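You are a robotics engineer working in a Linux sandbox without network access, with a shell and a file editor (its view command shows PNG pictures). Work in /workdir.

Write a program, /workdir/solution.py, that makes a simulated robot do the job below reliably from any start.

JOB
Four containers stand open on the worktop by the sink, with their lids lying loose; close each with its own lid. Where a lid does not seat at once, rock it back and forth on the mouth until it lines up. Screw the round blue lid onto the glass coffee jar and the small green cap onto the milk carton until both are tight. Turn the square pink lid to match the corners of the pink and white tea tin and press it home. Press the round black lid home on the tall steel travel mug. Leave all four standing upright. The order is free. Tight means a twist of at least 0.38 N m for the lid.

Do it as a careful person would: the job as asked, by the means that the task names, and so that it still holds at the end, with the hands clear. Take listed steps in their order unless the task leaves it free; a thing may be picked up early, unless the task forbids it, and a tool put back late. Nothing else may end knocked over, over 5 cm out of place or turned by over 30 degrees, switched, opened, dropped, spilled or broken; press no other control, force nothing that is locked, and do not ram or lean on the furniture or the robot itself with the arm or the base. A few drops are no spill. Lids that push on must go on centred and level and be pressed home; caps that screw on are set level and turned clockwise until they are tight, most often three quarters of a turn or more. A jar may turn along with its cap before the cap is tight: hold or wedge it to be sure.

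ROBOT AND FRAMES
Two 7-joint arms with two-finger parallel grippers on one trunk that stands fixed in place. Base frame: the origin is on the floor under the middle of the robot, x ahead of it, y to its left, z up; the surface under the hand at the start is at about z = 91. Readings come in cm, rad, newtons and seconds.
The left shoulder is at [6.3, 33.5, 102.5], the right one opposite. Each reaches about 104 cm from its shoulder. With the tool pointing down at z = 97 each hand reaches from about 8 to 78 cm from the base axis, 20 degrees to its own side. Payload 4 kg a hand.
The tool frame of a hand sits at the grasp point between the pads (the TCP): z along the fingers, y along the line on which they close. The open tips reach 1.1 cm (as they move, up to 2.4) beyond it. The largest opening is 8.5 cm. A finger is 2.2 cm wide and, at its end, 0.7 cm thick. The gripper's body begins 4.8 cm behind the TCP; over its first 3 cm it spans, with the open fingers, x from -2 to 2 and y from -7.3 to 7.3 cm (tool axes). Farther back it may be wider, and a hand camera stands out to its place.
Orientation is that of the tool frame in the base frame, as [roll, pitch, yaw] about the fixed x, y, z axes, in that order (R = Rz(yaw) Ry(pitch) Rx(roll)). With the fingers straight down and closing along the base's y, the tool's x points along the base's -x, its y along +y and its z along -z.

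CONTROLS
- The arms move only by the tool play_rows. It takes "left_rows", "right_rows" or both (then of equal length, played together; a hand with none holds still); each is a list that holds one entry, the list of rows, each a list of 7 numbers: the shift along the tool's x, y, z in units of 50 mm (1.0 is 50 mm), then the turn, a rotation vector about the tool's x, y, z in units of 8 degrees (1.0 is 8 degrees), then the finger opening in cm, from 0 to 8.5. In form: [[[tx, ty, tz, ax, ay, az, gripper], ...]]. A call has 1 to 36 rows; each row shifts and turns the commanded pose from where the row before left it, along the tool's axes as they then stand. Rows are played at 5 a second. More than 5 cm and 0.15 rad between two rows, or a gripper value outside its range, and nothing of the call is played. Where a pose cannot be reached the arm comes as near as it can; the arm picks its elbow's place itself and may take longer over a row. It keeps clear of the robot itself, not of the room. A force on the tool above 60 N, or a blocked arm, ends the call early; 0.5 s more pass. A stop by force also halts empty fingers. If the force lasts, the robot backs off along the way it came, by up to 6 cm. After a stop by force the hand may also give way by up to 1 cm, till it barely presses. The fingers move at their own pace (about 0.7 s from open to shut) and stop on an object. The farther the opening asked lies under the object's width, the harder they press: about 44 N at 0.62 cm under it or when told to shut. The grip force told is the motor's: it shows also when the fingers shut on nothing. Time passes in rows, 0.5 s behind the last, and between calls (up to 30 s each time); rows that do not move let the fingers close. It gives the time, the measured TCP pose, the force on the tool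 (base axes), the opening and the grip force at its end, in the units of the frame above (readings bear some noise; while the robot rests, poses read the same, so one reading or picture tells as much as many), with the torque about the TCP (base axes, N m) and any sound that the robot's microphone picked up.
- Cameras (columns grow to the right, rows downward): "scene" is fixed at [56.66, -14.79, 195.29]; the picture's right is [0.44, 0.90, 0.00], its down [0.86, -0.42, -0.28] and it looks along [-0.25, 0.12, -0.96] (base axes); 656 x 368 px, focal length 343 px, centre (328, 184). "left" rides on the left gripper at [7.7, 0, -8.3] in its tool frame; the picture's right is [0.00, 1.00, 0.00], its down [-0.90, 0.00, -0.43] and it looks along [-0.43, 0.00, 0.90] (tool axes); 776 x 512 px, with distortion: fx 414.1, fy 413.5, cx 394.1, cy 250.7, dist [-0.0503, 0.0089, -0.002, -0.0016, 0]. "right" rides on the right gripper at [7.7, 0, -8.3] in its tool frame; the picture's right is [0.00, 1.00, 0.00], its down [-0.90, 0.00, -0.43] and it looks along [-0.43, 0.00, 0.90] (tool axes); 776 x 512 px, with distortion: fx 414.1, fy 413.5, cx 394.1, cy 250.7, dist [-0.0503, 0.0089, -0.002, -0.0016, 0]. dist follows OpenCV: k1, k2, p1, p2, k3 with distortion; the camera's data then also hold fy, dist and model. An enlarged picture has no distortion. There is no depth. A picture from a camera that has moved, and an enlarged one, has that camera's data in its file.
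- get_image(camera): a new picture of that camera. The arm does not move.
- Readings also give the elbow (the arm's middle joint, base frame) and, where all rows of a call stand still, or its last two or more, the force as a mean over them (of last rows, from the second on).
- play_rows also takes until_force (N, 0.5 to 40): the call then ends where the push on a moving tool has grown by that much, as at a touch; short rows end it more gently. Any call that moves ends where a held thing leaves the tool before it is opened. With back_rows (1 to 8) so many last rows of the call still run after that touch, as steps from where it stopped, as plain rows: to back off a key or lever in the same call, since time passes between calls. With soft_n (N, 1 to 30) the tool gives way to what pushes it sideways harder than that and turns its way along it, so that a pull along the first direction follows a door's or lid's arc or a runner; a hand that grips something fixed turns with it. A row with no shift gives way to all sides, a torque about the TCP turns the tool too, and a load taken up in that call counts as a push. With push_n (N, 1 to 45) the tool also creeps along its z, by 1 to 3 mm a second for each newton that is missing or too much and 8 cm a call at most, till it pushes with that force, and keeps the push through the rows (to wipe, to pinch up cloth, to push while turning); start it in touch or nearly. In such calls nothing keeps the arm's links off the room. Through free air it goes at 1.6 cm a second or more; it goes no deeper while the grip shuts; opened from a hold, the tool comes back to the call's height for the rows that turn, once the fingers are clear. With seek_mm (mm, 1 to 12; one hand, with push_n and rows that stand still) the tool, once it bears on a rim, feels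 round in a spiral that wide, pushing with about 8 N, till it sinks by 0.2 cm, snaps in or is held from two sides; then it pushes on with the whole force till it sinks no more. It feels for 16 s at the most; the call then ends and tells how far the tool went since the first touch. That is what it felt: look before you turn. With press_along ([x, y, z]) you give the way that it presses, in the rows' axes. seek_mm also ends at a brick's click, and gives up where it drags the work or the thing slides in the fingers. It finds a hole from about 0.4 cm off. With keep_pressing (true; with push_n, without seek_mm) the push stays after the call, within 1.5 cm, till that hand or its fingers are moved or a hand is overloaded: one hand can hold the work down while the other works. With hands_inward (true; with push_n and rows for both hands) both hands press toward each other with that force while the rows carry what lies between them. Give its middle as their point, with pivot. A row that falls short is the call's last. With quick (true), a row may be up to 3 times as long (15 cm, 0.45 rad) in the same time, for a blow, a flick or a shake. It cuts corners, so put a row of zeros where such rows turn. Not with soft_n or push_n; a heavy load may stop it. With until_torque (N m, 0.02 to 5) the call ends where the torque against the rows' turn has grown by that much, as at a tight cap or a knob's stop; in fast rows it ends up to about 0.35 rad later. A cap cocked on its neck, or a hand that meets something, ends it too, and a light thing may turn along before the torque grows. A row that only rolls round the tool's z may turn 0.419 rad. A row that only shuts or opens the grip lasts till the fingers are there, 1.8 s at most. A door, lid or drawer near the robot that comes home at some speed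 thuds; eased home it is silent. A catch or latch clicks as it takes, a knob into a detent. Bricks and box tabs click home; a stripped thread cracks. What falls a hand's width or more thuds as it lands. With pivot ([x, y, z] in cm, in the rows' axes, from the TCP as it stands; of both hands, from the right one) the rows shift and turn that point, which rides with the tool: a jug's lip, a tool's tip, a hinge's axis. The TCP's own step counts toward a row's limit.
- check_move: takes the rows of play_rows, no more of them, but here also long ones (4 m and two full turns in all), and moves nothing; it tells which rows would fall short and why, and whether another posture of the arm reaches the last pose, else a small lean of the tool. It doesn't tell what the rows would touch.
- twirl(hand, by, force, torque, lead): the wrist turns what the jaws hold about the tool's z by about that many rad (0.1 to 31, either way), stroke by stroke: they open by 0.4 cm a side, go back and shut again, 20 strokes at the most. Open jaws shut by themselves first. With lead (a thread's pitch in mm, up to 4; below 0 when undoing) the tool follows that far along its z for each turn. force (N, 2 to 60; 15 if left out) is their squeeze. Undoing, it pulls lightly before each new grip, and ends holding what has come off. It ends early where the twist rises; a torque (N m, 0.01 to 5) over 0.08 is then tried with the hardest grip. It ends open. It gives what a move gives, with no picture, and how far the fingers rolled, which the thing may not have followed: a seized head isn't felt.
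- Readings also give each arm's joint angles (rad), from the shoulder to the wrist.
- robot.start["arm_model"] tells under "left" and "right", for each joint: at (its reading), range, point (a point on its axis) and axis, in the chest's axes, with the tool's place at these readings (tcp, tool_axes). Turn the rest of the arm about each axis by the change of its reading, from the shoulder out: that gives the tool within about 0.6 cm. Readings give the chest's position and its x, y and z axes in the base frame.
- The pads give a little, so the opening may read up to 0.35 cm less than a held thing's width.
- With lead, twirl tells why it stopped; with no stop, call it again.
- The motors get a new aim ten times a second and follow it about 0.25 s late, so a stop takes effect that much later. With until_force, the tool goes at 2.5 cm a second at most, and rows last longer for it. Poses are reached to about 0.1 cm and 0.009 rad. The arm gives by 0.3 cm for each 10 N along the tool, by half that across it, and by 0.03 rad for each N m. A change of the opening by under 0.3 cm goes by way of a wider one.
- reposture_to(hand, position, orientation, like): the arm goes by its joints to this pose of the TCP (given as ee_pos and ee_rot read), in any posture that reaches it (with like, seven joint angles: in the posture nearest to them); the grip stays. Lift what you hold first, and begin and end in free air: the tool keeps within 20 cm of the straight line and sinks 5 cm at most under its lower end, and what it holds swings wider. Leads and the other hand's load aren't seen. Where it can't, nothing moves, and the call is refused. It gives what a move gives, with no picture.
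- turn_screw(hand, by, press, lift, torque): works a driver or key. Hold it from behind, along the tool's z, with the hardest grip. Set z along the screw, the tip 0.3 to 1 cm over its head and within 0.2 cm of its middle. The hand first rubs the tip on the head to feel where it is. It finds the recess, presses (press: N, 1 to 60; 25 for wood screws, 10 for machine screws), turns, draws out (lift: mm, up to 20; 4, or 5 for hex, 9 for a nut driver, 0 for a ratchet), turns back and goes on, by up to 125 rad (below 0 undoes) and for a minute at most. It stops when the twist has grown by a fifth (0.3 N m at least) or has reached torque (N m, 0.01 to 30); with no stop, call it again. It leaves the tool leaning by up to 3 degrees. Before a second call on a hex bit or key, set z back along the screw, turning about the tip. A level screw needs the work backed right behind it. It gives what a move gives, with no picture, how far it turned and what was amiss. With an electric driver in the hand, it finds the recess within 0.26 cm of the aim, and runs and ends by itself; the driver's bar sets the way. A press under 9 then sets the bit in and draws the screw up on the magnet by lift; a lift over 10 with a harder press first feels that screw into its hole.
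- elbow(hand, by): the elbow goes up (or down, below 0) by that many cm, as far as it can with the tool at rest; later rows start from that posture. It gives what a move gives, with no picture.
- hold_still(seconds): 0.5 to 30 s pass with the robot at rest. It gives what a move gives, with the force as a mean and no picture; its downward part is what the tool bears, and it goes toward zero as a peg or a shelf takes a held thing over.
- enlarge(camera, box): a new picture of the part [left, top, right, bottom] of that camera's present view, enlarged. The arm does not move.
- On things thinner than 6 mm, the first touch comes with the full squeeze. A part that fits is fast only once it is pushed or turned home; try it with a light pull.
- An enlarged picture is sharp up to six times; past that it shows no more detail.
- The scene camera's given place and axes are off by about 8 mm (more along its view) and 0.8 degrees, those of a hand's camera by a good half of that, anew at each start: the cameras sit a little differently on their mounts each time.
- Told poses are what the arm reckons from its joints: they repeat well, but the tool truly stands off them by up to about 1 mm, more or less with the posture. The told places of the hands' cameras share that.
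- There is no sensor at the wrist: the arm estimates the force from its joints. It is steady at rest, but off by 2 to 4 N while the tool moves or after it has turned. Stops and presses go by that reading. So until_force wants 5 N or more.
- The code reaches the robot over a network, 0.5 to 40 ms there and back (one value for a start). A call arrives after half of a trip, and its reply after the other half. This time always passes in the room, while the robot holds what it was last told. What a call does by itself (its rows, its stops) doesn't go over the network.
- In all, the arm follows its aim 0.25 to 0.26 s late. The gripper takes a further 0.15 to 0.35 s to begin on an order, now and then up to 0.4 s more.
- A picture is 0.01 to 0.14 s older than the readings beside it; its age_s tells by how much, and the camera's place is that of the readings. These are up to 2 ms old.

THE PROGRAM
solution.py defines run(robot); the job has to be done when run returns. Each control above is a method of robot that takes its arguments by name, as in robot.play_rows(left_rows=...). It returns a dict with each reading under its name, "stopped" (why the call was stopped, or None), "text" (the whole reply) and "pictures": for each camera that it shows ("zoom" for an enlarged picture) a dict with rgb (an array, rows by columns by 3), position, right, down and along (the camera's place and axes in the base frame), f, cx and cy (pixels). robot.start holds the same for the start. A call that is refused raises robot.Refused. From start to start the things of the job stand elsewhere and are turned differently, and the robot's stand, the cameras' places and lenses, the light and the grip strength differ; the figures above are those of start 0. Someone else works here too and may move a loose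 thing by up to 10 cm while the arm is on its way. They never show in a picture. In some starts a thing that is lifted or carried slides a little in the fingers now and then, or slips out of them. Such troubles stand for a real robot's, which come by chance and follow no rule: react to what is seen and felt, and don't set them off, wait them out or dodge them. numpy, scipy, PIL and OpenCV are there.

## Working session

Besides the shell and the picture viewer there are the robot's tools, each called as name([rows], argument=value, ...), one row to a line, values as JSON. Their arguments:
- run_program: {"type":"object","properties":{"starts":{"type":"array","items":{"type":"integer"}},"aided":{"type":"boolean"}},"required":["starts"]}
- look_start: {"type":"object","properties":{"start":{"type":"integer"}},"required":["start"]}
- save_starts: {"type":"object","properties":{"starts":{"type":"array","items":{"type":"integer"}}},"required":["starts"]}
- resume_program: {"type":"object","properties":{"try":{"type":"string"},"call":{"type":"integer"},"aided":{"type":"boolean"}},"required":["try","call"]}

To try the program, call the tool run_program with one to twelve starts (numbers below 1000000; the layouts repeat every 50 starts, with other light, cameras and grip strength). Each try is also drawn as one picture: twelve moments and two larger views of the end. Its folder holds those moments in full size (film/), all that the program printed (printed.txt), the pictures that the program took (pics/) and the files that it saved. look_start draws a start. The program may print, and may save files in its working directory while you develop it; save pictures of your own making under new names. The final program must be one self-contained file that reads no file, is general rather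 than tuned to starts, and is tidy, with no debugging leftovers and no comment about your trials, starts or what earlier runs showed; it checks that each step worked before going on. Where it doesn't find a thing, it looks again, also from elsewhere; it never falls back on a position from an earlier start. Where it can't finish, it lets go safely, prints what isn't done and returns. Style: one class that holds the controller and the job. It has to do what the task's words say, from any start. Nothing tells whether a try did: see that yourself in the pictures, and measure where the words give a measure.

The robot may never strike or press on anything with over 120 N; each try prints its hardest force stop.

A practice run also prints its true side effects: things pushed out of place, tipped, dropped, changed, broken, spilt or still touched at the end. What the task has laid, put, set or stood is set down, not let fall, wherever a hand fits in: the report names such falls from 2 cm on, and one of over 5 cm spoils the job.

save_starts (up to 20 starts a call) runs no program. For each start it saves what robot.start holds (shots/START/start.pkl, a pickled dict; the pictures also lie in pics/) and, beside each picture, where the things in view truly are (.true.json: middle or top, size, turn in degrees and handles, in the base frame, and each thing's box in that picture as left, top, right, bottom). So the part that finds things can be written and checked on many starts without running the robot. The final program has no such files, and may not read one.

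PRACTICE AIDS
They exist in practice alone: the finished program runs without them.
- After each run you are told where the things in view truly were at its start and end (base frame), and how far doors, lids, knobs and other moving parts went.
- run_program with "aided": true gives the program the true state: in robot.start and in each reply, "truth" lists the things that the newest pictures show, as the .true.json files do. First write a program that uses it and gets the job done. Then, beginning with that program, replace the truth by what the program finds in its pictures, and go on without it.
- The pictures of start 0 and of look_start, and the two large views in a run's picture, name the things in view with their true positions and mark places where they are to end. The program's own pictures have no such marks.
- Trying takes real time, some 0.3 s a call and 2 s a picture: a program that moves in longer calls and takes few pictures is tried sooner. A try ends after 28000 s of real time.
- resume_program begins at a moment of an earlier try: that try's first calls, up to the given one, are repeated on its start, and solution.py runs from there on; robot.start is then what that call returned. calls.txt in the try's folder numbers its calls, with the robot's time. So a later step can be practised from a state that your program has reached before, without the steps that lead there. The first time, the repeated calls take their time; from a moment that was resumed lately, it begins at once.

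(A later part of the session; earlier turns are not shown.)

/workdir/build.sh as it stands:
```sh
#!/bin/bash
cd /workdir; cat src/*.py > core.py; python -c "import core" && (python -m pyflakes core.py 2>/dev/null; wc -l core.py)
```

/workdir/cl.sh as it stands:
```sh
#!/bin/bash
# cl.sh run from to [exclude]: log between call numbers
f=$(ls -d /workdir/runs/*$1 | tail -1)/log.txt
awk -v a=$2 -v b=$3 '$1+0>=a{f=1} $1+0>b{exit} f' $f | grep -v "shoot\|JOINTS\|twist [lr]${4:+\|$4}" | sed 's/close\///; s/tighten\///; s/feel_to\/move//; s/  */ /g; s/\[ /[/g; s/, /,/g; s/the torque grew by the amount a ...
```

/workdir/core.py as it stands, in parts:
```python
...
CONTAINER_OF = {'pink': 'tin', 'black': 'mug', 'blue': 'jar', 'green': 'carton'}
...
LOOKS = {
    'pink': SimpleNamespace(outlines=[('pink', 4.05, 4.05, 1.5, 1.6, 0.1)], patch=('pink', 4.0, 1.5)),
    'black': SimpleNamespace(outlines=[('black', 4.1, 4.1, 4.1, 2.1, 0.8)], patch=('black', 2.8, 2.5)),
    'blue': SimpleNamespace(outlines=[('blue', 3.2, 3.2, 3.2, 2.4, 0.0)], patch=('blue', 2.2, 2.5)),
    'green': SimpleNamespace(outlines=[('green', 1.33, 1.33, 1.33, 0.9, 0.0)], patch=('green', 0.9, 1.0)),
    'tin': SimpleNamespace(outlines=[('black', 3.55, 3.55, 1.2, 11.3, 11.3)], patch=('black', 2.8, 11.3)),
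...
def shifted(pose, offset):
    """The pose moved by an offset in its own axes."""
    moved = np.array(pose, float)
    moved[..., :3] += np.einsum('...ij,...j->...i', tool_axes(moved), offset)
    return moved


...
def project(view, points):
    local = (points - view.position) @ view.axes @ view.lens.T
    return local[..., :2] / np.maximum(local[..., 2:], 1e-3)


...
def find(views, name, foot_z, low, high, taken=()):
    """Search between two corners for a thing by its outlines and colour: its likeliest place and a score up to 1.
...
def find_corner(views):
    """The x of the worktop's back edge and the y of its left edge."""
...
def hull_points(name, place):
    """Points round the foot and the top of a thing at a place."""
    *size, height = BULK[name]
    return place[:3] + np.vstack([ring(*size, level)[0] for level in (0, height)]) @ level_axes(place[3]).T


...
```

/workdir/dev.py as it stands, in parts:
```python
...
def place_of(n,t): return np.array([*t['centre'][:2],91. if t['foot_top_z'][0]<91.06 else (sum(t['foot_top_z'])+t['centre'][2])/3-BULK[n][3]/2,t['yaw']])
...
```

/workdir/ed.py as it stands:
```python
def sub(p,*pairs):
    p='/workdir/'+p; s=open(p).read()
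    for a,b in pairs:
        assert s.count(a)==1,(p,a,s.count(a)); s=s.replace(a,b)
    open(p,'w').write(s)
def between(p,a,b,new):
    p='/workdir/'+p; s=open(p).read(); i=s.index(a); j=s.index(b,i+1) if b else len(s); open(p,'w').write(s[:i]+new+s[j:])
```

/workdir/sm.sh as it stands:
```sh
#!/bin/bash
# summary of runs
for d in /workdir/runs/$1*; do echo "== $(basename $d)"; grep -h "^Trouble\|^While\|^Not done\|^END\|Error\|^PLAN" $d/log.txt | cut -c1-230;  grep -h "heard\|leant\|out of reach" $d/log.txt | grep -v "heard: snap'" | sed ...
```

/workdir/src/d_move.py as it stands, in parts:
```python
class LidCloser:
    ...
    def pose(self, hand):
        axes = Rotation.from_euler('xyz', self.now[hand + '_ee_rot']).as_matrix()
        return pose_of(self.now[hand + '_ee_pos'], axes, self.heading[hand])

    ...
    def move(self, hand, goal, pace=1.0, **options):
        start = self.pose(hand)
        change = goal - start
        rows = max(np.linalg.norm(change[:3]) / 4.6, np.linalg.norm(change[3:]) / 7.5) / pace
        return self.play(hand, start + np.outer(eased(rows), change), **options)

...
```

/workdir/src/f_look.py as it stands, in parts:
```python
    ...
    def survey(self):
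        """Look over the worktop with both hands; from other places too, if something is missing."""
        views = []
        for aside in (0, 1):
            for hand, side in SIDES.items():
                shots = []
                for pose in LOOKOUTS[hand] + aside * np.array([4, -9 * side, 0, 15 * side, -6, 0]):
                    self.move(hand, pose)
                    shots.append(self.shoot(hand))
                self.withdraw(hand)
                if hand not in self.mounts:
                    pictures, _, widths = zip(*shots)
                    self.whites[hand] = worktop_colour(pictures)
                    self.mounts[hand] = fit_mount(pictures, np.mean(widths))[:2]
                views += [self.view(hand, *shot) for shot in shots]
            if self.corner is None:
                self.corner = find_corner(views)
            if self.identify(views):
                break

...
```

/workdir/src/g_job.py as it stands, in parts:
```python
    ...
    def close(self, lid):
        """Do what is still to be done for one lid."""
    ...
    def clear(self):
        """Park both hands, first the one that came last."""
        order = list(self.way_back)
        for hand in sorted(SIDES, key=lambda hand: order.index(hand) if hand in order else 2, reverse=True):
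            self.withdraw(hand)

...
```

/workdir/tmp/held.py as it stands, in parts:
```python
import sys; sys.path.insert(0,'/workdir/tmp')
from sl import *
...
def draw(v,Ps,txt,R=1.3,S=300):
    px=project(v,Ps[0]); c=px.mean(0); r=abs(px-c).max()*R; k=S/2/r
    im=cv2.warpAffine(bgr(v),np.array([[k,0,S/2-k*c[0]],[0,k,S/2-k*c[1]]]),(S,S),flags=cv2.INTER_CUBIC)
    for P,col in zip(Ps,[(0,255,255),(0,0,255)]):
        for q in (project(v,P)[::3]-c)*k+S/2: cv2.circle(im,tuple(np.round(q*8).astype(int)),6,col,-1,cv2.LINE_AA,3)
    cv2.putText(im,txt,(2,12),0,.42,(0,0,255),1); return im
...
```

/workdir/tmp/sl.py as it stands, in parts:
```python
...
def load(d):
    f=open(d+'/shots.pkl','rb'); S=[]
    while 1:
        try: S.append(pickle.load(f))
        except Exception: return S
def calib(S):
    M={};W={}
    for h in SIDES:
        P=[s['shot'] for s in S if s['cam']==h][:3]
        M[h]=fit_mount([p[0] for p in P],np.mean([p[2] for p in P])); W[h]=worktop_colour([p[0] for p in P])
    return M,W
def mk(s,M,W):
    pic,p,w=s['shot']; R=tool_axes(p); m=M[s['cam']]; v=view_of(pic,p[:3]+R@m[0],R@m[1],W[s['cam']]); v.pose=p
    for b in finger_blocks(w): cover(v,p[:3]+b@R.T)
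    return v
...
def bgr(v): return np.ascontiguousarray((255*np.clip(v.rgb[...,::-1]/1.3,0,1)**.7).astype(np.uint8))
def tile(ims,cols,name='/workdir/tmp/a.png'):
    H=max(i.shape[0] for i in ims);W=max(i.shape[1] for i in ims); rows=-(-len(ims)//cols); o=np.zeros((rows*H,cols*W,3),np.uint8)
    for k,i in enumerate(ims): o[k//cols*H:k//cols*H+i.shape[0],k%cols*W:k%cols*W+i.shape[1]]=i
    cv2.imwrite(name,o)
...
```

run_program(starts=[51,60,113], aided=true)

```text
start 51: the program ran to its end; ended at 625 s after 266 calls; force stops 0; side effects: none; picture: runs/017_start51/film.png
truly, at the start (base frame, cm): coffee jar middle [58.2, -14.0, 99.1], turned -150.0 degrees; tea tin middle [66.6, -29.8, 96.6], turned -22.0 degrees; long life milk carton middle [55.0, -1.7, 101.1], turned -78.0 degrees; travel mug middle [75.1, 22.8, 98.6], turned -33.0 degrees; lid middle [38.0, 21.0, 92.5], turned 90.0 degrees; lid middle [38.0, -9.0, 92.3], turned 90.0 degrees; lid middle [40.0, -23.0, 91.9], turned 90.0 degrees; lid middle [38.0, 5.0, 91.5], turned 90.0 degrees
truly, at the end (base frame, cm): coffee jar middle [58.2, -14.0, 99.1], turned -150.0 degrees; tea tin middle [66.6, -29.8, 96.6], turned -22.0 degrees; long life milk carton middle [55.0, -1.7, 101.1], turned -78.0 degrees; travel mug middle [75.1, 22.8, 98.6], turned -33.0 degrees; lid middle [38.1, 21.1, 91.9], turned 45.0 degrees
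truly, parts that move: washing-up liquid pump slides from 0 (shut) to 13 (open) mm: -0 at the start, -0 to -0 on the way, -0 at the end; tap spout turns from 0 (shut) to 60 (open) degrees: 0 at the start, 0 to 0 on the way, 0 at the end; top left service counter drawer slides from 0 (shut) to 475 (open) mm: 0 at the start, 0 to 0 on the way, 0 at the end; second left service counter drawer slides from 0 (shut) to 475 (open) mm: 0 at the start, 0 to 0 on the way, 0 at the end

start 60: the program ran to its end; ended at 254 s after 137 calls; force stops 0; side effects: coffee jar/cap is still touched; picture: runs/017_start60/film.png
truly, at the start (base frame, cm): coffee jar middle [72.1, -0.3, 99.1], turned -155.0 degrees; tea tin middle [66.2, -34.6, 96.6], turned -63.0 degrees; long life milk carton middle [66.5, -16.3, 101.1], turned -5.0 degrees; travel mug middle [53.8, 1.0, 98.6], turned 80.0 degrees; lid middle [38.0, -14.0, 92.3], turned 90.0 degrees; lid middle [40.0, -28.0, 91.9], turned 90.0 degrees; lid middle [38.0, 0.0, 91.5], turned 90.0 degrees
truly, at the end (base frame, cm): coffee jar middle [72.1, -0.3, 99.1], turned -155.0 degrees; tea tin middle [66.2, -34.6, 96.6], turned -63.0 degrees; long life milk carton middle [66.5, -16.3, 101.1], turned -5.0 degrees; travel mug middle [53.8, 1.0, 98.6], turned 80.0 degrees; lid middle [58.0, 6.7, 134.0], turned -180.0 degrees; lid middle [84.4, -5.0, 112.0], turned 90.0 degrees; lid middle [40.0, -28.0, 91.9], turned 90.0 degrees
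truly, parts that move: washing-up liquid pump slides from 0 (shut) to 13 (open) mm: -0 at the start, -0 to -0 on the way, -0 at the end; tap spout turns from 0 (shut) to 60 (open) degrees: 0 at the start, 0 to 0 on the way, 0 at the end; top left service counter drawer slides from 0 (shut) to 475 (open) mm: 0 at the start, 0 to 0 on the way, 0 at the end; second left service counter drawer slides from 0 (shut) to 475 (open) mm: 0 at the start, 0 to 0 on the way, 0 at the end
EXC row 15 steps farther than a row can; nothing moved

start 113: the program ran to its end; ended at 230 s after 99 calls; force stops 0; side effects: milk/cap is still touched; picture: runs/017_start113/film.png
truly, at the start (base frame, cm): coffee jar middle [45.2, 0.9, 99.1], turned -95.0 degrees; tea tin middle [58.5, -26.4, 96.6], turned -19.0 degrees; long life milk carton middle [62.7, -1.8, 101.1], turned -72.0 degrees; travel mug middle [50.9, 26.5, 98.6], turned 119.0 degrees; lid middle [38.0, -9.0, 92.3], turned 90.0 degrees; lid middle [38.0, 21.0, 92.5], turned 90.0 degrees; lid middle [40.0, -23.0, 91.9], turned 90.0 degrees; lid middle [38.0, 5.0, 91.5], turned 90.0 degrees
truly, at the end (base frame, cm): coffee jar middle [45.2, 0.9, 99.1], turned -95.0 degrees; tea tin middle [58.5, -26.4, 96.6], turned -19.0 degrees; long life milk carton middle [62.7, -1.8, 101.1], turned -72.0 degrees; travel mug middle [50.9, 26.5, 98.6], turned 119.0 degrees; lid middle [58.0, 7.5, 134.0], turned -179.0 degrees; lid middle [82.0, -6.2, 112.0], turned 90.0 degrees; lid middle [52.7, 13.0, 92.3], turned 59.0 degrees; lid middle [40.0, -23.0, 91.9], turned 90.0 degrees; water bottle middle [82.0, -6.2, 101.6], turned 90.0 degrees
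truly, parts that move: washing-up liquid pump slides from 0 (shut) to 13 (open) mm: -0 at the start, -0 to -0 on the way, -0 at the end; tap spout turns from 0 (shut) to 60 (open) degrees: 0 at the start, 0 to 0 on the way, 0 at the end; top left service counter drawer slides from 0 (shut) to 475 (open) mm: 0 at the start, 0 to 0 on the way, 0 at the end; second left service counter drawer slides from 0 (shut) to 475 (open) mm: 0 at the start, 0 to 0 on the way, 0 at the end; third left service counter drawer slides from 0 (shut) to 475 (open) mm: 0 at the start, 0 to 0 on the way, 0 at the end
EXC row 15 steps farther than a row can; nothing moved
```

```bash
cd /workdir; ./sm.sh 017; for s in 51 113; do grep "turn_over" runs/017_start$s/log.txt | grep -v "shoot\|withdraw\|settle [lr]" | sed 's/turn_over\///; s/feel_to\/move//; s/  */ /g; s/\[ /[/g; s/, /,/g; s/ T \[[^]]*\]//' | cut -c1-190 | head -$((s==51?52:14)); done
```

```text
== 017_start113
END closed set() real 347 robot 229.5 {'pink': 91.0, 'black': 91.0, 'blue': 91.0, 'green': 132.1}

== 017_start51
Trouble blue it slipped out of the fingers
END closed set() real 890 robot 624.8 {'pink': 91.0, 'black': 91.0, 'blue': 91.0, 'green': 91.0}
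63 135.1 turn_over/set_down/move  blue[53.0, 21.0, 92.3]y47t180z91.0 ['heard: thud', 'stopped in row 5 (left hand): the held thing left the tool; ']

== 017_start60
While clearing the hands: a pose is out of reach of the left hand.
While clearing the hands: a pose is out of reach of the left hand.
While clearing the hands: a pose is out of reach of the left hand.
While clearing the hands: a pose is out of reach of the left hand.
END closed set() real 346 robot 253.6 {'pink': 91.0, 'black': 91.0, 'blue': 129.5, 'green': 91.0}
32 65.3 regroup/survey/move  bottle[84.4, -5.0, 101.6]y90t0z91.0 ['left hand out of reach, approached as far as the arm can: row 8 (row 8: joint 4 at its end (1 is at the shoulder); short by 1.2 cm and 0.07 rad)']
While clearing the hands: a pose is out of reach of the left hand.
60 113.5 regroup/survey/move  ['left hand out of reach, approached as far as the arm can: row 8 (row 8: joint 4 at its end (1 is at the shoulder); short by 1.1 cm and 0.052 rad)']
While clearing the hands: a pose is out of reach of the left hand.
88 161.7 regroup/survey/move  ['left hand out of reach, approached as far as the arm can: row 8 (row 8: joint 4 at its end (1 is at the shoulder); short by 1.2 cm and 0.07 rad)']
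While clearing the hands: a pose is out of reach of the left hand.

45 93.1 move r [48.17 -7.92 124.06 89.49 111.62 65.05] F [1.1,0.6,1.7] w 6.43 blue[48.0,-6.7,123.9]y1t90z119.3 
46 94.2 settle/ r [48.15 -7.94 124.06 90.94 112.7 65.03] F [0.4,0.1,-1.2] w 6.43 blue[48.0,-6.7,124.0]y0t90z119.3 
50 100.8 move l [47.78 2.04 124.17 -89.99 90.5 25.02] F [-2.2,-5.8,-1.4] w 8.02 blue[48.0,-6.7,123.9]y0t90z119.3 
51 103.2 settle/ l [48.01 -2.69 124. -90.1 89.99 25.03] F [1.4,0.2,0.2] w 8.02 blue[48.0,-6.7,124.0]y0t90z119.3 
54 108.5 move l [47.99 -5.9 123.98 -90.16 89.94 25.03] F [0.2,-0.4,-0.2] w 8.02 
55 109.8 grip/fingers l [47.99 -5.88 123.97 -90.23 89.94 25.03] F [-2.2,0.4,0.1] w 6.56 blue[48.0,-6.8,124.0]y0t90z119.4 
56 111.2 fingers r [48.14 -7.89 124.07 90.06 112.42 65.02] F [0.6,1.2,-2.9] w 8.02 blue[48.1,-6.8,124.0]y0t90z119.3 
57 113.3 move l [47.96 2.22 124.04 -89.88 89.91 24.97] F [0.4,0.9,-0.2] w 6.56 blue[48.0,1.3,124.0]y0t90z119.4 
60 126.6 set_down/move l [52.96 20.82 119.81 -45.09 -0.23 0.09] F [2.1,3.9,1.3] w 6.56 blue[53.0,21.0,118.8]y20t180z117.5 
63 135.1 set_down/move l [52.96 20.97 104.67 -44.98 -0.11 -0.03] F [0.0,1.3,1.4] w 5.44 blue[53.0,21.0,92.3]y47t180z91.0 ['heard: thud','stopped in row 5 (left hand): the held thing left the
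108 217.6 move r [47.88 -9.74 123.88 89.41 111.07 64.77] F [1.5,-0.7,-2.2] w 2.69 green[48.1,-7.5,123.9]y-1t90z122.0 
109 218.7 settle/ r [47.65 -9.78 123.85 90.37 112.19 64.81] F [1.6,1.5,0.7] w 2.69 green[47.9,-7.5,123.9]y-2t91z122.0 
111 223.8 move l [47.79 2.61 124.19 -90.21 90.29 25.31] F [-3.5,-2.1,-1.8] w 4.11 green[47.9,-7.5,123.9]y-2t91z122.0 
112 226.9 settle/ l [48.07 -3.8 123.98 -89.91 89.78 24.8 ] F [0.0,-1.5,1.7] w 4.11 green[48.0,-7.5,123.9]y-2t91z122.0 
115 230.9 move l [48. -5.35 123.94 -89.86 90.31 24.68] F [0.5,1.0,-1.0] w 4.11 
116 232.4 grip/fingers l [47.9 -5.36 123.98 -89.94 90.23 24.74] F [-1.9,0.7,-0.5] w 2.72 green[48.0,-7.6,124.0]y-2t91z122.1 
117 233.8 fingers r [47.75 -9.83 123.81 90.15 112.19 64.81] F [0.0,1.6,2.5] w 4.11 green[48.0,-7.6,124.1]y-2t91z122.1 
118 235.9 move l [48.01 2.64 124. -89.85 89.81 25.26] F [-0.4,0.8,0.6] w 2.72 green[48.1,0.4,124.0]y-2t91z122.1 
121 250.1 set_down/move l [37.76 4.85 119.92 -90.07 0.11 0.32] F [3.1,6.3,2.1] w 2.65 green[37.9,4.9,117.7]y-12t179z117.2 
124 262.2 set_down/move l [37.91 5.02 94.53 -90.58 -0. 0.09] F [-1.2,-1.3,-1.4] w 2.65 green[38.0,5.1,92.4]y-12t179z91.8 
125 264.4 set_down/move l [38.01 5.01 93.78 -90.01 -0. -0.38] F [-0.7,-0.9,0.9] w 2.65 green[38.1,5.1,91.6]y-12t178z91.0 ["stopped in row 8 (left hand): the force on the tool changed by as m
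126 265.7 set_down/release/fingers l [38.01 5.01 93.78 -90.01 -0. -0.38] F [-0.4,-0.6,0.3] w 4.08 green[38.1,5.1,91.5]y-12t180z91.0 
158 351.8 move l [58.1 7.68 134.21 -90.43 122.69 -64.9 ] F [-5.3,-2.2,-2.4] w 8.02 black[57.9,6.5,134.1]y-177t91z128.4 
159 352.9 settle/ l [57.97 7.58 134.08 -90.66 122.9 -64.84] F [0.8,-1.9,-0.3] w 8.02 black[57.7,6.4,134.0]y-177t91z128.2 
163 360.2 move r [58.22 -2.35 133.96 89.98 89.75 -25.14] F [2.0,1.0,-1.4] w 8.47 black[57.7,6.5,134.0]y-178t91z128.2 
164 362.7 settle/ r [58.05 2.39 134. 89.68 90.34 -25.08] F [1.0,0.9,0.9] w 8.47 
166 367.6 move r [57.96 5.9 133.98 90.03 89.78 -25.08] F [-1.2,-0.5,0.2] w 8.53 
167 368.9 grip/fingers r [57.87 5.87 133.94 90.28 89.68 -24.57] F [-1.8,-2.9,-0.8] w 8.09 black[57.9,6.6,134.0]y-178t91z128.3 
168 370.2 fingers l [57.92 7.56 134.11 -89.29 121.59 -64.88] F [2.0,-2.3,-0.9] w 8.53 black[58.0,6.6,134.0]y-178t91z128.3 
169 372.4 move r [58. -2.16 134.02 89.68 90.35 -25.48] F [1.3,-0.1,0.9] w 8.09 black[58.0,-1.4,134.1]y-178t90z128.3 
172 386.7 set_down/move r [38. -6.9 119.95 90.01 -0.11 0.21] F [-1.2,-2.5,-0.4] w 8.09 black[38.0,-6.8,119.2]y-168t178z117.5 
175 399.0 set_down/move r [38.11 -6.98 94.39 90.41 0. 0.09] F [-1.2,0.1,-0.9] w 8.09 black[38.1,-6.9,93.6]y-168t178z92.0 
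176 401.5 set_down/move r [38.03 -7.08 93.38 89.9 -0.11 -0.15] F [0.8,2.3,3.3] w 8.09 black[38.0,-7.0,92.6]y-168t179z91.0 ["stopped in row 10 (right hand): the force on the tool changed by a
177 402.9 set_down/release/fingers r [38.03 -7.07 93.37 89.9 -0.11 -0.15] F [1.0,2.7,1.8] w 8.53 black[38.1,-6.9,92.5]y-168t180z91.0 
210 492.1 move r [48.16 -8.42 123.89 89.71 111.9 65.18] F [0.6,1.7,-0.8] w 8.16 pink[48.2,-7.1,123.9]y-2t91z118.4 
211 493.2 settle/ r [48. -8.35 123.96 89.65 111.86 64.63] F [1.2,-0.3,-1.3] w 8.16 pink[48.1,-7.1,123.9]y-2t91z118.5 
213 498.3 move l [48.13 1.48 123.95 -89.98 89.99 25.2 ] F [-1.4,-2.2,-0.5] w 8.53 pink[48.0,-7.1,124.0]y-2t91z118.6 
214 501.1 settle/ l [47.96 -4.16 123.96 -90.1 89.99 25.08] F [0.2,0.6,0.0] w 8.53 
215 504.3 move l [48.04 -6.48 124.03 -89.98 90.05 24.57] F [0.4,-1.7,0.5] w 8.53 
216 505.6 grip/fingers l [48.01 -6.44 124.01 -90.1 89.99 24.57] F [-0.6,0.5,0.6] w 8.19 pink[48.0,-7.1,124.0]y-1t91z118.6 
217 506.8 fingers r [47.92 -8.36 124.01 89.99 111.92 64.68] F [1.4,-2.0,0.2] w 8.53 pink[48.1,-7.2,124.1]y-1t91z118.6 
218 508.9 move l [47.96 1.56 124. -89.92 89.99 25.08] F [-0.4,-1.8,0.5] w 8.19 pink[48.0,0.9,124.0]y-1t91z118.6 
221 521.7 set_down/move l [38.02 20.87 119.85 -45.03 -0.23 0.09] F [3.9,3.6,1.6] w 8.16 pink[37.7,21.4,118.6]y45t177z117.4 
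224 534.4 set_down/move l [38.39 20.59 93.85 -44.86 0.11 -0.32] F [-0.2,-1.8,0.3] w 8.16 pink[38.0,21.0,92.5]y45t177z91.4 
225 536.5 set_down/move l [38.42 20.6 93.21 -45.09 0.11 0.21] F [-0.1,1.1,1.1] w 8.16 pink[38.1,21.1,91.9]y45t180z91.0 ["stopped in row 8 (left hand): the force on the tool changed by as muc
226 537.8 set_down/release/fingers l [38.42 20.6 93.21 -45.09 0.11 0.21] F [0.0,0.9,0.4] w 8.53 
43 93.7 move r [48. -7.94 123.91 90.47 112.81 65.14] F [-0.8,0.0,-1.3] w 6.57 blue[48.2,-6.8,124.0]y0t90z120.2 
44 95.0 settle/ r [47.87 -7.88 123.99 89.35 111.63 64.92] F [0.7,0.4,0.2] w 6.57 blue[48.1,-6.7,124.1]y0t90z120.3 
47 100.8 move l [48.17 2.23 123.77 -89.82 89.94 24.68] F [-4.4,-0.1,0.5] w 8.04 
48 103.4 settle/ l [48.02 -2.75 123.97 -89.85 89.81 25.08] F [0.5,3.6,0.4] w 8.04 
49 107.1 move l [48.04 -5.79 123.99 -90.36 89.81 25.03] F [-0.3,-2.6,-1.8] w 8.04 
50 108.7 grip/fingers l [48.09 -5.75 124. -89.89 90.42 25.08] F [1.5,-1.4,-1.2] w 6.45 blue[48.1,-6.7,124.0]y0t90z120.2 
51 110.0 fingers r [47.83 -7.91 123.94 90.25 112.7 65.03] F [1.1,0.9,0.4] w 8.07 blue[48.0,-6.8,124.0]y0t90z120.2 
52 112.1 move l [48.01 2.08 124.1 -90.2 89.78 25.08] F [0.7,-6.0,-2.5] w 6.45 blue[48.0,1.1,124.1]y0t91z120.3 
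55 126.0 set_down/move l [52.74 12.93 119.89 -44.81 0.11 0.09] F [1.6,-2.6,-1.1] w 6.45 blue[52.8,12.9,118.9]y60t180z117.6 
58 138.5 set_down/move l [52.71 13.01 94.04 -45.21 -0. 0.09] F [-0.5,1.6,2.8] w 6.45 blue[52.7,13.0,93.0]y60t179z91.7 
59 141.0 set_down/move l [52.84 12.95 93.3 -45.21 0.11 0.21] F [0.6,1.0,-0.2] w 6.45 blue[52.9,12.9,92.3]y60t180z91.0 ["stopped in row 10 (left hand): the force on the tool changed by as muc
60 142.6 set_down/release/fingers l [52.72 13.04 93.29 -45.21 -0.17 -0.21] F [1.3,0.1,-1.3] w 8.07 blue[52.7,13.0,92.3]y59t180z91.0 
94 226.1 move l [57.52 9.64 133.58 -89.88 121.78 -45.07] F [-2.2,1.1,-0.1] w 2.73 green[58.0,7.4,134.0]y180t90z132.1 
95 227.2 settle/ l [57.59 9.72 133.52 -90.14 122.33 -44.95] F [-0.6,-0.8,0.7] w 2.73 green[58.0,7.5,134.0]y-179t90z132.1 
```

```bash
cd /workdir; python - <<'E'
from ed import *
sub('src/d_move.py',("""        rows = max(np.linalg.norm(change[:3]) / 4.6, np.linalg.norm(change[3:]) / 7.5) / pace
""","""        turn = np.linalg.norm(change[3:]) * np.sqrt(1 + np.sin(np.radians(max(abs(start[5]), abs(goal[5])))))
        rows = max(np.linalg.norm(change[:3]) / 4.6, turn / 7.5) / pace
"""))
sub('src/f_look.py',("[4, -9 * side, 0, 15 * side, -6, 0]","[-3, 9 * side, -3, -10 * side, 8, 0]"))
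E
./build.sh; cat > tmp/v4.py <<'E'
import sys; sys.path.insert(0,'/workdir/tmp')
from held import *
from collections import defaultdict
S=load('runs/017_start60'); M,W=calib(S); V=[mk(s,M,W) for s in S[:6]]; c=find_corner(V); print(c)
for n in LOOKS: print(n,*find(V,n,91,c-[64,66],c-2))
K=defaultdict(list)
for d in sorted(glob.glob('runs/01[4567]*')):
    S=load(d); M,W=calib(S)
    for s in S:
        pic,p,w=s['shot']
        if s['load'] or p[2]>104 or w<8: continue
        T={n:place_of(n,t) for n,t in s['T'].items()}; v=mk(s,M,W)
        for l in CONTAINER_OF:
            if np.linalg.norm(T[l][:3]-shifted(p,[0,0,7])[:3])<4 and T[l][2]<92:
                v.rgb=v.rgb.astype(np.float16); v.clear=v.clear.astype(np.uint8); K[l,s['T'][l]['tilt']>90].append((d[-3:],v,T[l]))
pickle.dump(dict(K),open('tmp/close.pkl','wb'))
ims=[]
for l in CONTAINER_OF:
    for d,v,t in (K[l,True]+K[l,False][::-2])[:7]:
        v.rgb=v.rgb.astype(np.float32); P=hull_points(l,t); im=draw(v,[P[::1]],'',1.1,180); px=project(v,P); c=px.mean(0); k=90/abs(px-c).max()/1.1
        im=cv2.warpAffine(bgr(v),np.array([[k,0,90-k*c[0]],[0,k,90-k*c[1]]]),(180,180),flags=cv2.INTER_CUBIC); cv2.putText(im,f'{d} L{v.pose[4]:.0f}',(2,12),0,.42,(0,0,255),1); ims.append(im)
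print({k:len(v) for k,v in K.items()}); tile(ims,7)
E
python tmp/v4.py
```

```text
1360 core.py
[89.75 27.25]
pink [ 40. -28.  91.   0.] 0.9087740182876587
black [38.   15.75 91.    0.  ] 0.9766446948051453
blue [ 38. -14.  91.   0.] 1.015815019607544
green [38.  0. 91.  0.] 1.0709528923034668
tin [ 66.25 -34.5   91.    30.  ] 0.7949438095092773
mug [53.75  1.   91.    0.  ] 0.982272207736969
jar [72.25 -0.25 91.    0.  ] 0.5853318274021149
carton [ 66.5  -16.25  91.   174.  ] 0.9625071883201599
soap [ 80.25 -25.    91.     0.  ] 0.6955058574676514
bottle [61.   10.25 91.    0.  ] 0.0003016011021483144
{('pink', False): 15, ('black', False): 16, ('blue', False): 17, ('green', False): 14, ('blue', True): 2, ('green', True): 2, ('black', True): 2, ('pink', True): 2}
```

View /workdir/tmp/a.png

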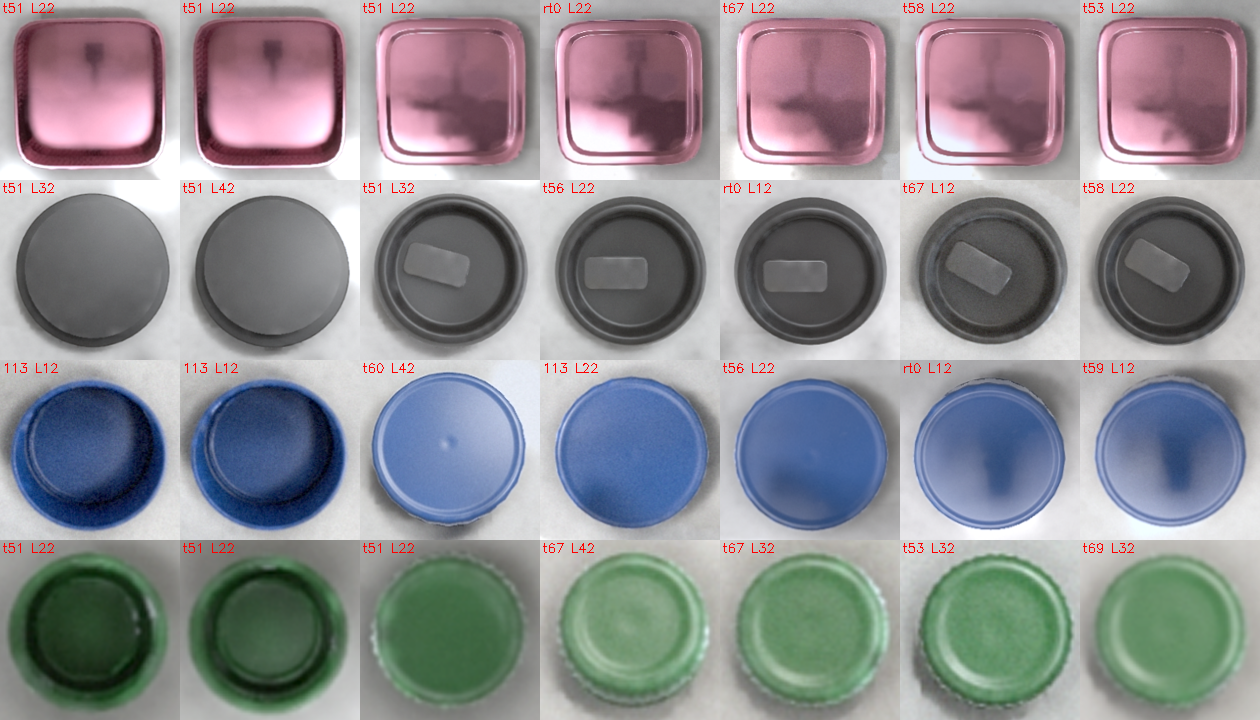

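```bash
cd /workdir && ./build.sh && wc -l core.py && cat src/a_head.py src/b_arm.py
```

```text
1360 core.py
1360 core.py
"""Close four containers, each with its own lid.

The hand cameras find the things. One hand sets a lid on its mouth; a push-on lid is then pressed
home, a screw lid is turned tight while the other hand holds the container.

Lengths are in cm, angles in degrees. A place is [x, y, z, yaw] of the middle of a thing's foot.
A pose is [x, y, z, heading, lean, bank] of a TCP: the heading is the side that the hand's camera is
on, the lean tips the fingers toward that side, and the bank tips the line on which they close.
"""
import contextlib
import copy
import itertools
from types import SimpleNamespace

import cv2
import numpy as np
from scipy.ndimage import gaussian_filter1d, map_coordinates
from scipy.optimize import least_squares
from scipy.spatial.transform import Rotation

TABLE_Z = 91.0
TRAVEL_Z = 120.0
WIDE = 8.5
SIDES = {'left': 1, 'right': -1}
OTHER = {'left': 'right', 'right': 'left'}
PARKED = {hand: np.array([28.0, 50.0 * side, 124.0, 0.0, 10.0, 0.0]) for hand, side in SIDES.items()}
PARKED_JOINTS = [-0.8, -0.14, 0.0, 1.38, -0.13, 1.78, 0.77]
LOOKOUTS = {hand: np.array([[50, 32 * side - 4, 130, -60 * side, 45, 0], [54, 17 * side - 5, 134, -10 * side, 35, 0],
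                            [36, 17 * side - 5, 134, 0, 28, 0]], float) for hand, side in SIDES.items()}

CONTAINER_OF = {'pink': 'tin', 'black': 'mug', 'blue': 'jar', 'green': 'carton'}
TITLES = {'pink': 'pink lid', 'black': 'black lid', 'blue': 'blue lid', 'green': 'green cap', 'tin': 'tea tin',
          'mug': 'travel mug', 'jar': 'coffee jar', 'carton': 'milk carton'}

# Each thing as an upright box with rounded corners: half length, half width, corner radius, height.
BULK = {
    'pink': (4.1, 4.1, 1.5, 1.8), 'black': (4.1, 4.1, 4.1, 3.0), 'blue': (3.3, 3.3, 3.3, 2.6),
    'green': (1.35, 1.35, 1.35, 1.1), 'tin': (3.7, 3.7, 1.2, 11.3), 'mug': (4.0, 4.0, 4.0, 15.3),
    'jar': (4.0, 4.0, 4.0, 16.3), 'carton': (4.5, 3.05, 0.0, 20.3), 'soap': (3.2, 3.8, 1.0, 20.5),
    'bottle': (3.2, 3.2, 3.2, 21.6),
}

# Height of the fingertips over a lid's foot while they hold it.
GRIP_RISE = {'pink': 0.3, 'black': 0.9, 'blue': 0.4, 'green': 0.2}

# The light push (N) that seats a lid, and how far its foot then lies under the rim; the same once it is home.
PUSH = {'pink': 6, 'black': 6, 'blue': 8, 'green': 6}
SEATED = {'pink': 1.2, 'black': 0.6, 'blue': 1.95, 'green': 0.45}
HOME = {'pink': 1.5, 'black': 0.8, 'blue': 2.15, 'green': 0.75}

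# The screw lids, the twist (N m) that makes them tight, and the least turn after which a level one grows snug.
SCREWED = ('blue', 'green')
TIGHT = 0.38
SNUG_TURN = 230

# The small cap gets this much of a turn as soon as it is seated, so that it cannot be jogged off.
FIRST_TURN = 50

# Scores of a search from which a find is likely or sure, and the share of its edges that makes a fit good.
LIKELY, SURE, GOOD_FIT = 0.33, 0.6, 0.38

CELL = 0.25
PERIOD = {'pink': 90, 'tin': 90, 'carton': 180}
TINTS = {'blue': (-1, 0, 1), 'green': (-1, 2, -1), 'pink': (1.2, -1.5, 0.3), 'black': (-0.3, -0.4, -0.3),
         'line': (0.5, 0.5, 0.5), 'yellow': (0.5, 0.5, -1), 'lime': (0, 2, -2)}

# How each thing looks from above. An outline is (tint inside, half length, half width, corner radius,
# height of its far side, height of its near side); the patch is (colour, half size, height).
LOOKS = {
    'pink': SimpleNamespace(outlines=[('pink', 4.05, 4.05, 1.5, 1.6, 0.1)], patch=('pink', 4.0, 1.5)),
    'black': SimpleNamespace(outlines=[('black', 4.1, 4.1, 4.1, 2.1, 0.8)], patch=('black', 2.8, 2.5)),
    'blue': SimpleNamespace(outlines=[('blue', 3.2, 3.2, 3.2, 2.4, 0.0)], patch=('blue', 2.2, 2.5)),
    'green': SimpleNamespace(outlines=[('green', 1.33, 1.33, 1.33, 0.9, 0.0)], patch=('green', 0.9, 1.0)),
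    'tin': SimpleNamespace(outlines=[('black', 3.55, 3.55, 1.2, 11.3, 11.3)], patch=('black', 2.8, 11.3)),
    'mug': SimpleNamespace(outlines=[('black', 3.6, 3.6, 3.6, 15.2, 15.2)], patch=('black', 2.6, 15.2)),
    'jar': SimpleNamespace(outlines=[('line', 3.0, 3.0, 3.0, 16.2, 16.2), ('black', 4.0, 4.0, 4.0, 10.0, 1.0)],
                           patch=('brown', 2.5, 11.0)),
    'carton': SimpleNamespace(outlines=[('green', 4.35, 3.0, 0.1, 19.2, 19.2)], patch=('green', 3.0, 19.2)),
    'soap': SimpleNamespace(outlines=[('lime', 3.0, 3.8, 0.8, 12.5, 0.3)], patch=('lime', 2.5, 11.0)),
    'bottle': SimpleNamespace(outlines=[('yellow', 1.55, 1.55, 1.55, 21.5, 20.0)], patch=('yellow', 1.0, 21.3)),
}

# The outer edges of each lid, as (half width, corner radius, height).
PROFILES = {
    'pink': [(3.9, 1.6, 0.05), (3.9, 1.6, 1.3), (3.7, 1.4, 1.75)],
    'black': [(3.5, 3.5, 0.0), (4.08, 4.08, 0.8), (4.08, 4.08, 2.05), (3.67, 3.67, 3.0)],
    'blue': [(3.25, 3.25, 0.0), (3.24, 3.24, 2.3), (2.99, 2.99, 2.6)],
    'green': [(1.33, 1.33, 0.0), (1.31, 1.31, 0.75), (1.05, 1.05, 1.1)],
}

# The edges round each mouth: a tint, and (half length, half width, corner radius, height, +1 if the tint is inside).
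RIMS = {
    'tin': ('black', [(3.58, 3.58, 1.25, 11.3, 1)]),
    'mug': ('black', [(3.58, 3.58, 3.58, 15.2, 1)]),
    'jar': ('black', [(2.97, 2.97, 2.97, 16.2, 1), (2.7, 2.7, 2.7, 16.2, -1), (2.62, 2.62, 2.62, 13.1, 1)]),
    'carton': ('green', [(1.59, 1.59, 1.59, 19.3, -1), (4.35, 2.92, 0.1, 19.2, 1)]),
}


# ---------------------------------------------------------------- poses and arm geometry

def tool_axes(pose):
    """The tool's axes, as columns, for one pose or a stack of them."""
    turn = Rotation.from_euler('ZXY', pose[..., [3, 5, 4]] * [1, 1, -1], degrees=True)
    return turn.as_matrix() * [1, -1, -1]


def level_axes(yaw):
    return Rotation.from_euler('z', yaw, degrees=True).as_matrix()


def pose_of(position, axes, heading):
    """The pose of a tool frame, with its heading wound as near as may be to the given one."""
    turn, bank, lean = Rotation.from_matrix(axes * [1, -1, -1]).as_euler('ZXY', degrees=True)
    return np.r_[position, heading + wrapped(turn - heading), -lean, bank]


def wrapped(angle, period=360):
    return (angle + period / 2) % period - period / 2


def shifted(pose, offset):
    """The pose moved by an offset in its own axes."""
    moved = np.array(pose, float)
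    moved[..., :3] += np.einsum('...ij,...j->...i', tool_axes(moved), offset)
    return moved


def raised(pose, by):
    return pose + np.array([0, 0, by, 0, 0, 0])


def aloft(pose):
    """The pose lifted to where the hand passes over everything on the worktop."""
    high = np.array(pose, float)
    high[..., 2] = np.maximum(high[..., 2], TRAVEL_Z)
    return high


def short_of(grip):
    """The pose from which a hand has a last look at a lid before it goes for this grip."""
    return raised(shifted(grip, [0, 0, -5]), 2)


def posed(point, heading, lean, offset, bank=0):
    """The pose with these angles that has its tool point `offset` at `point`."""
    return shifted(np.stack(np.broadcast_arrays(*point[:3], heading, lean, bank), -1), -np.asarray(offset))


def swung(pose, centre, by):
    """The pose turned clockwise about the upright line through `centre`."""
    turned = np.array(pose, float)
    arm = (turned[..., 0] - centre[0] + 1j * (turned[..., 1] - centre[1])) * np.exp(-1j * np.radians(by))
    turned[..., 0], turned[..., 1] = centre[0] + arm.real, centre[1] + arm.imag
    turned[..., 3] -= by
    return turned


def eased(rows):
    """Shares of a way that takes so many rows at full speed, with a soft start and stop."""
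    count = int(rows) + 3
    speed = np.minimum(np.minimum(np.arange(1, count + 1), np.arange(count, 0, -1)), 3)
    return np.cumsum(speed) / speed.sum()


def loose(lid):
    """The opening that just passes a lid."""
    return min(WIDE, 2 * BULK[lid][0] + 1.4)


def tip_reach(opening):
    """How far the fingertips stand beyond the TCP."""
    return np.sqrt(5.715 ** 2 - (opening / 2 - 0.54) ** 2) - 3.25


def point_under_tips(opening, lean, gap):
    """The tool point that lies `gap` under the lowest part of the leaning fingertips."""
    sin, cos = np.sin(np.radians(lean)), np.cos(np.radians(lean))
    across = -0.77 * np.clip(np.divide(lean, 30), -1, 1)
    drop = gap + (1.1 - abs(across)) * abs(sin)
    return np.stack([across - drop * sin, 0 * sin, tip_reach(opening) + drop * cos], -1)


def grip_point(lid, lean):
    """Where the foot of a held lid belongs, in the tool's axes."""
    return point_under_tips(2 * BULK[lid][0], lean, GRIP_RISE[lid])


def sight_point(distance):
    """A tool point that the camera sees past whatever the fingers hold."""
    return np.array([7.7, 0, -8.3]) + np.multiply.outer(distance, [-0.14, 0, 0.99])


def arm_frames(arm, joints):
    """TCPs, tool axes, joint points and joint axes for a stack of joint readings."""
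    turn = np.tile(np.eye(3), (len(joints), 1, 1))
    shift = np.tile(arm.chest, (len(joints), 1))
    points, axes = [], []
    for point, axis, angle in zip(arm.point, arm.axis, (joints - arm.at).T[:, :, None, None]):
        points.append(turn @ point + shift)
        axes.append(turn @ axis)
        cross = np.cross(np.eye(3), axis / np.linalg.norm(axis))
        turn = turn @ (np.eye(3) + np.sin(angle) * cross + (1 - np.cos(angle)) * (cross @ cross))
        shift = points[-1] - turn @ point
    return turn @ arm.tcp + shift, turn @ arm.tool_axes.T, np.stack(points, 1), np.stack(axes, 1)


def follow(arm, joints, position, axes):
    """Least joint motion to nearby tool frames: the new joints, what is still missing, and the joint points."""
    for _ in range(3):
        tcp, now, points, spins = arm_frames(arm, joints)
        miss = np.c_[(position - tcp) / 30, np.cross(now, axes, axis=1).sum(2) / 2]
        rates = np.concatenate([np.cross(spins, tcp[:, None] - points) / 30, spins], 2)
        step = rates @ np.linalg.solve(rates.transpose(0, 2, 1) @ rates + 1e-3 * np.eye(6), miss[..., None])
        joints = np.clip(joints + step[..., 0], *arm.range.T)
    return joints, 30 * np.linalg.norm(miss, axis=1), points


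def hand_balls(opening):
    """Balls [x, y, z, radius] in the tool's axes: those meant to touch the work, and the rest of the hand."""
    half, tip = opening / 2, tip_reach(opening)
    pads = [(0, side * (half + 0.4), tip - back, 1.2) for side in (1, -1) for back in (1.0, 2.8)]
    body = [(0, 0, -10.5, 3.9), (0, 0, -14, 4.0), (0, 0, -18, 4.1), (0, 0, -22, 4.3), (0, 0, -26.5, 4.6),
            (0, 0, -31, 5.3), (8.3, 0, -9.5, 2.1), (5.7, 0, -15, 2.7), (-3.6, 0, -9.7, 2.3)]
    for side in (1, -1):
        body += [(0, side * (half + 1.2), tip - 4.9, 2.0), (0, side * (4.4 + 0.18 * half), tip - 8.5, 2.1),
                 (0, side * 1.8, -7.2, 2.4), (5.5, side * 3, -15, 2.6)]
    return np.array(pads), np.array(body)


def link_balls(points):
    """Balls along the upper arm and the forearm, for stacks of joint points."""
    shoulder, elbow, wrist = points[:, 1], points[:, 3], points[:, 5]
    centres = np.concatenate([np.linspace(elbow, shoulder, 6)[:4], np.linspace(elbow, wrist, 6)[1:5]])
    return np.concatenate([centres, np.full((*centres.shape[:2], 1), 5.3)], 2).transpose(1, 0, 2)


def carried(balls, position, axes):
    """Balls given in a stack of frames, in the base frame."""
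    centres = position[:, None] + balls[:, :3] @ axes.transpose(0, 2, 1)
    return np.concatenate([centres, np.broadcast_to(balls[:, 3:], (*centres.shape[:2], 1))], 2)


def outline(half_x, half_y, corner, count):
    """Points evenly along a rounded rectangle, and their outward normals."""
    angles = np.linspace(0.001, 2 * np.pi + 0.001, 241)
    normals = np.c_[np.cos(angles), np.sin(angles)]
    points = np.sign(normals) * [half_x - corner, half_y - corner] + corner * normals
    along = np.r_[0, np.cumsum(np.linalg.norm(np.diff(points, axis=0), axis=1))]
    even = (np.arange(count) + 0.5) * along[-1] / count
    both = np.stack([np.interp(even, along, column) for column in np.c_[points, normals].T], 1)
    return both[:, :2], both[:, 2:]


def lid_balls(lid):
    half, _, corner, height = BULK[lid]
    ball = height / 2
    ring = outline(half - ball, half - ball, corner - ball, 12)[0]
    return np.c_[ring, np.full((12, 2), ball)]


def box_gap(balls, boxes):
    """Least gap between each set of balls and the boxes [x, y, yaw, half x, half y, corner, bottom, top]."""
    gap = np.full(len(balls), 99.0)
    for x, y, yaw, half_x, half_y, corner, bottom, top in boxes:
        flat = (balls[..., 0] - x + 1j * (balls[..., 1] - y)) * np.exp(-1j * np.radians(yaw))
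        aside = np.hypot(np.maximum(abs(flat.real) - half_x + corner, 0),
                         np.maximum(abs(flat.imag) - half_y + corner, 0)) - corner
        above = np.maximum(balls[..., 2] - top, bottom - balls[..., 2])
        gap = np.minimum(gap, (np.hypot(np.maximum(aside, 0), np.maximum(above, 0)) - balls[..., 3]).min(1))
    return gap


def ball_gap(balls, others):
    """Least gap between each set of balls and one other set."""
    centres, rest = balls[..., :3], others[:, :3]
    squares = (centres ** 2).sum(-1)[..., None] + (rest ** 2).sum(-1) - 2 * centres @ rest.T
    return (np.sqrt(np.maximum(squares, 0)) - balls[..., 3:] - others[:, 3]).min((-1, -2))


def choices(*values):
    """Every combination of the values, as one array for each."""
    return np.array(list(itertools.product(*values)), float).T


def ranked(cost, **columns):
    """The variants that have a finite cost, the cheapest first, each with its entry of every column."""
    return [SimpleNamespace(cost=cost[i], **{name: column[i] for name, column in columns.items()})
            for i in np.argsort(cost) if np.isfinite(cost[i])]


def cheapest(ways, task):
    if not ways:
        raise RuntimeError(f'there is no way to {task}')
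    return min(ways, key=lambda way: way.cost)


def stage(pose, opening, near=(), load=None, about=None):
    """A leg of a planned motion.

    `near` names the things that the pads may touch on it, `load` is a held lid with its grip point,
    and `about` is the centre of a leg that swings rather than goes straight.
    """
    return SimpleNamespace(pose=pose, opening=opening, near=near, load=load, about=about)
```

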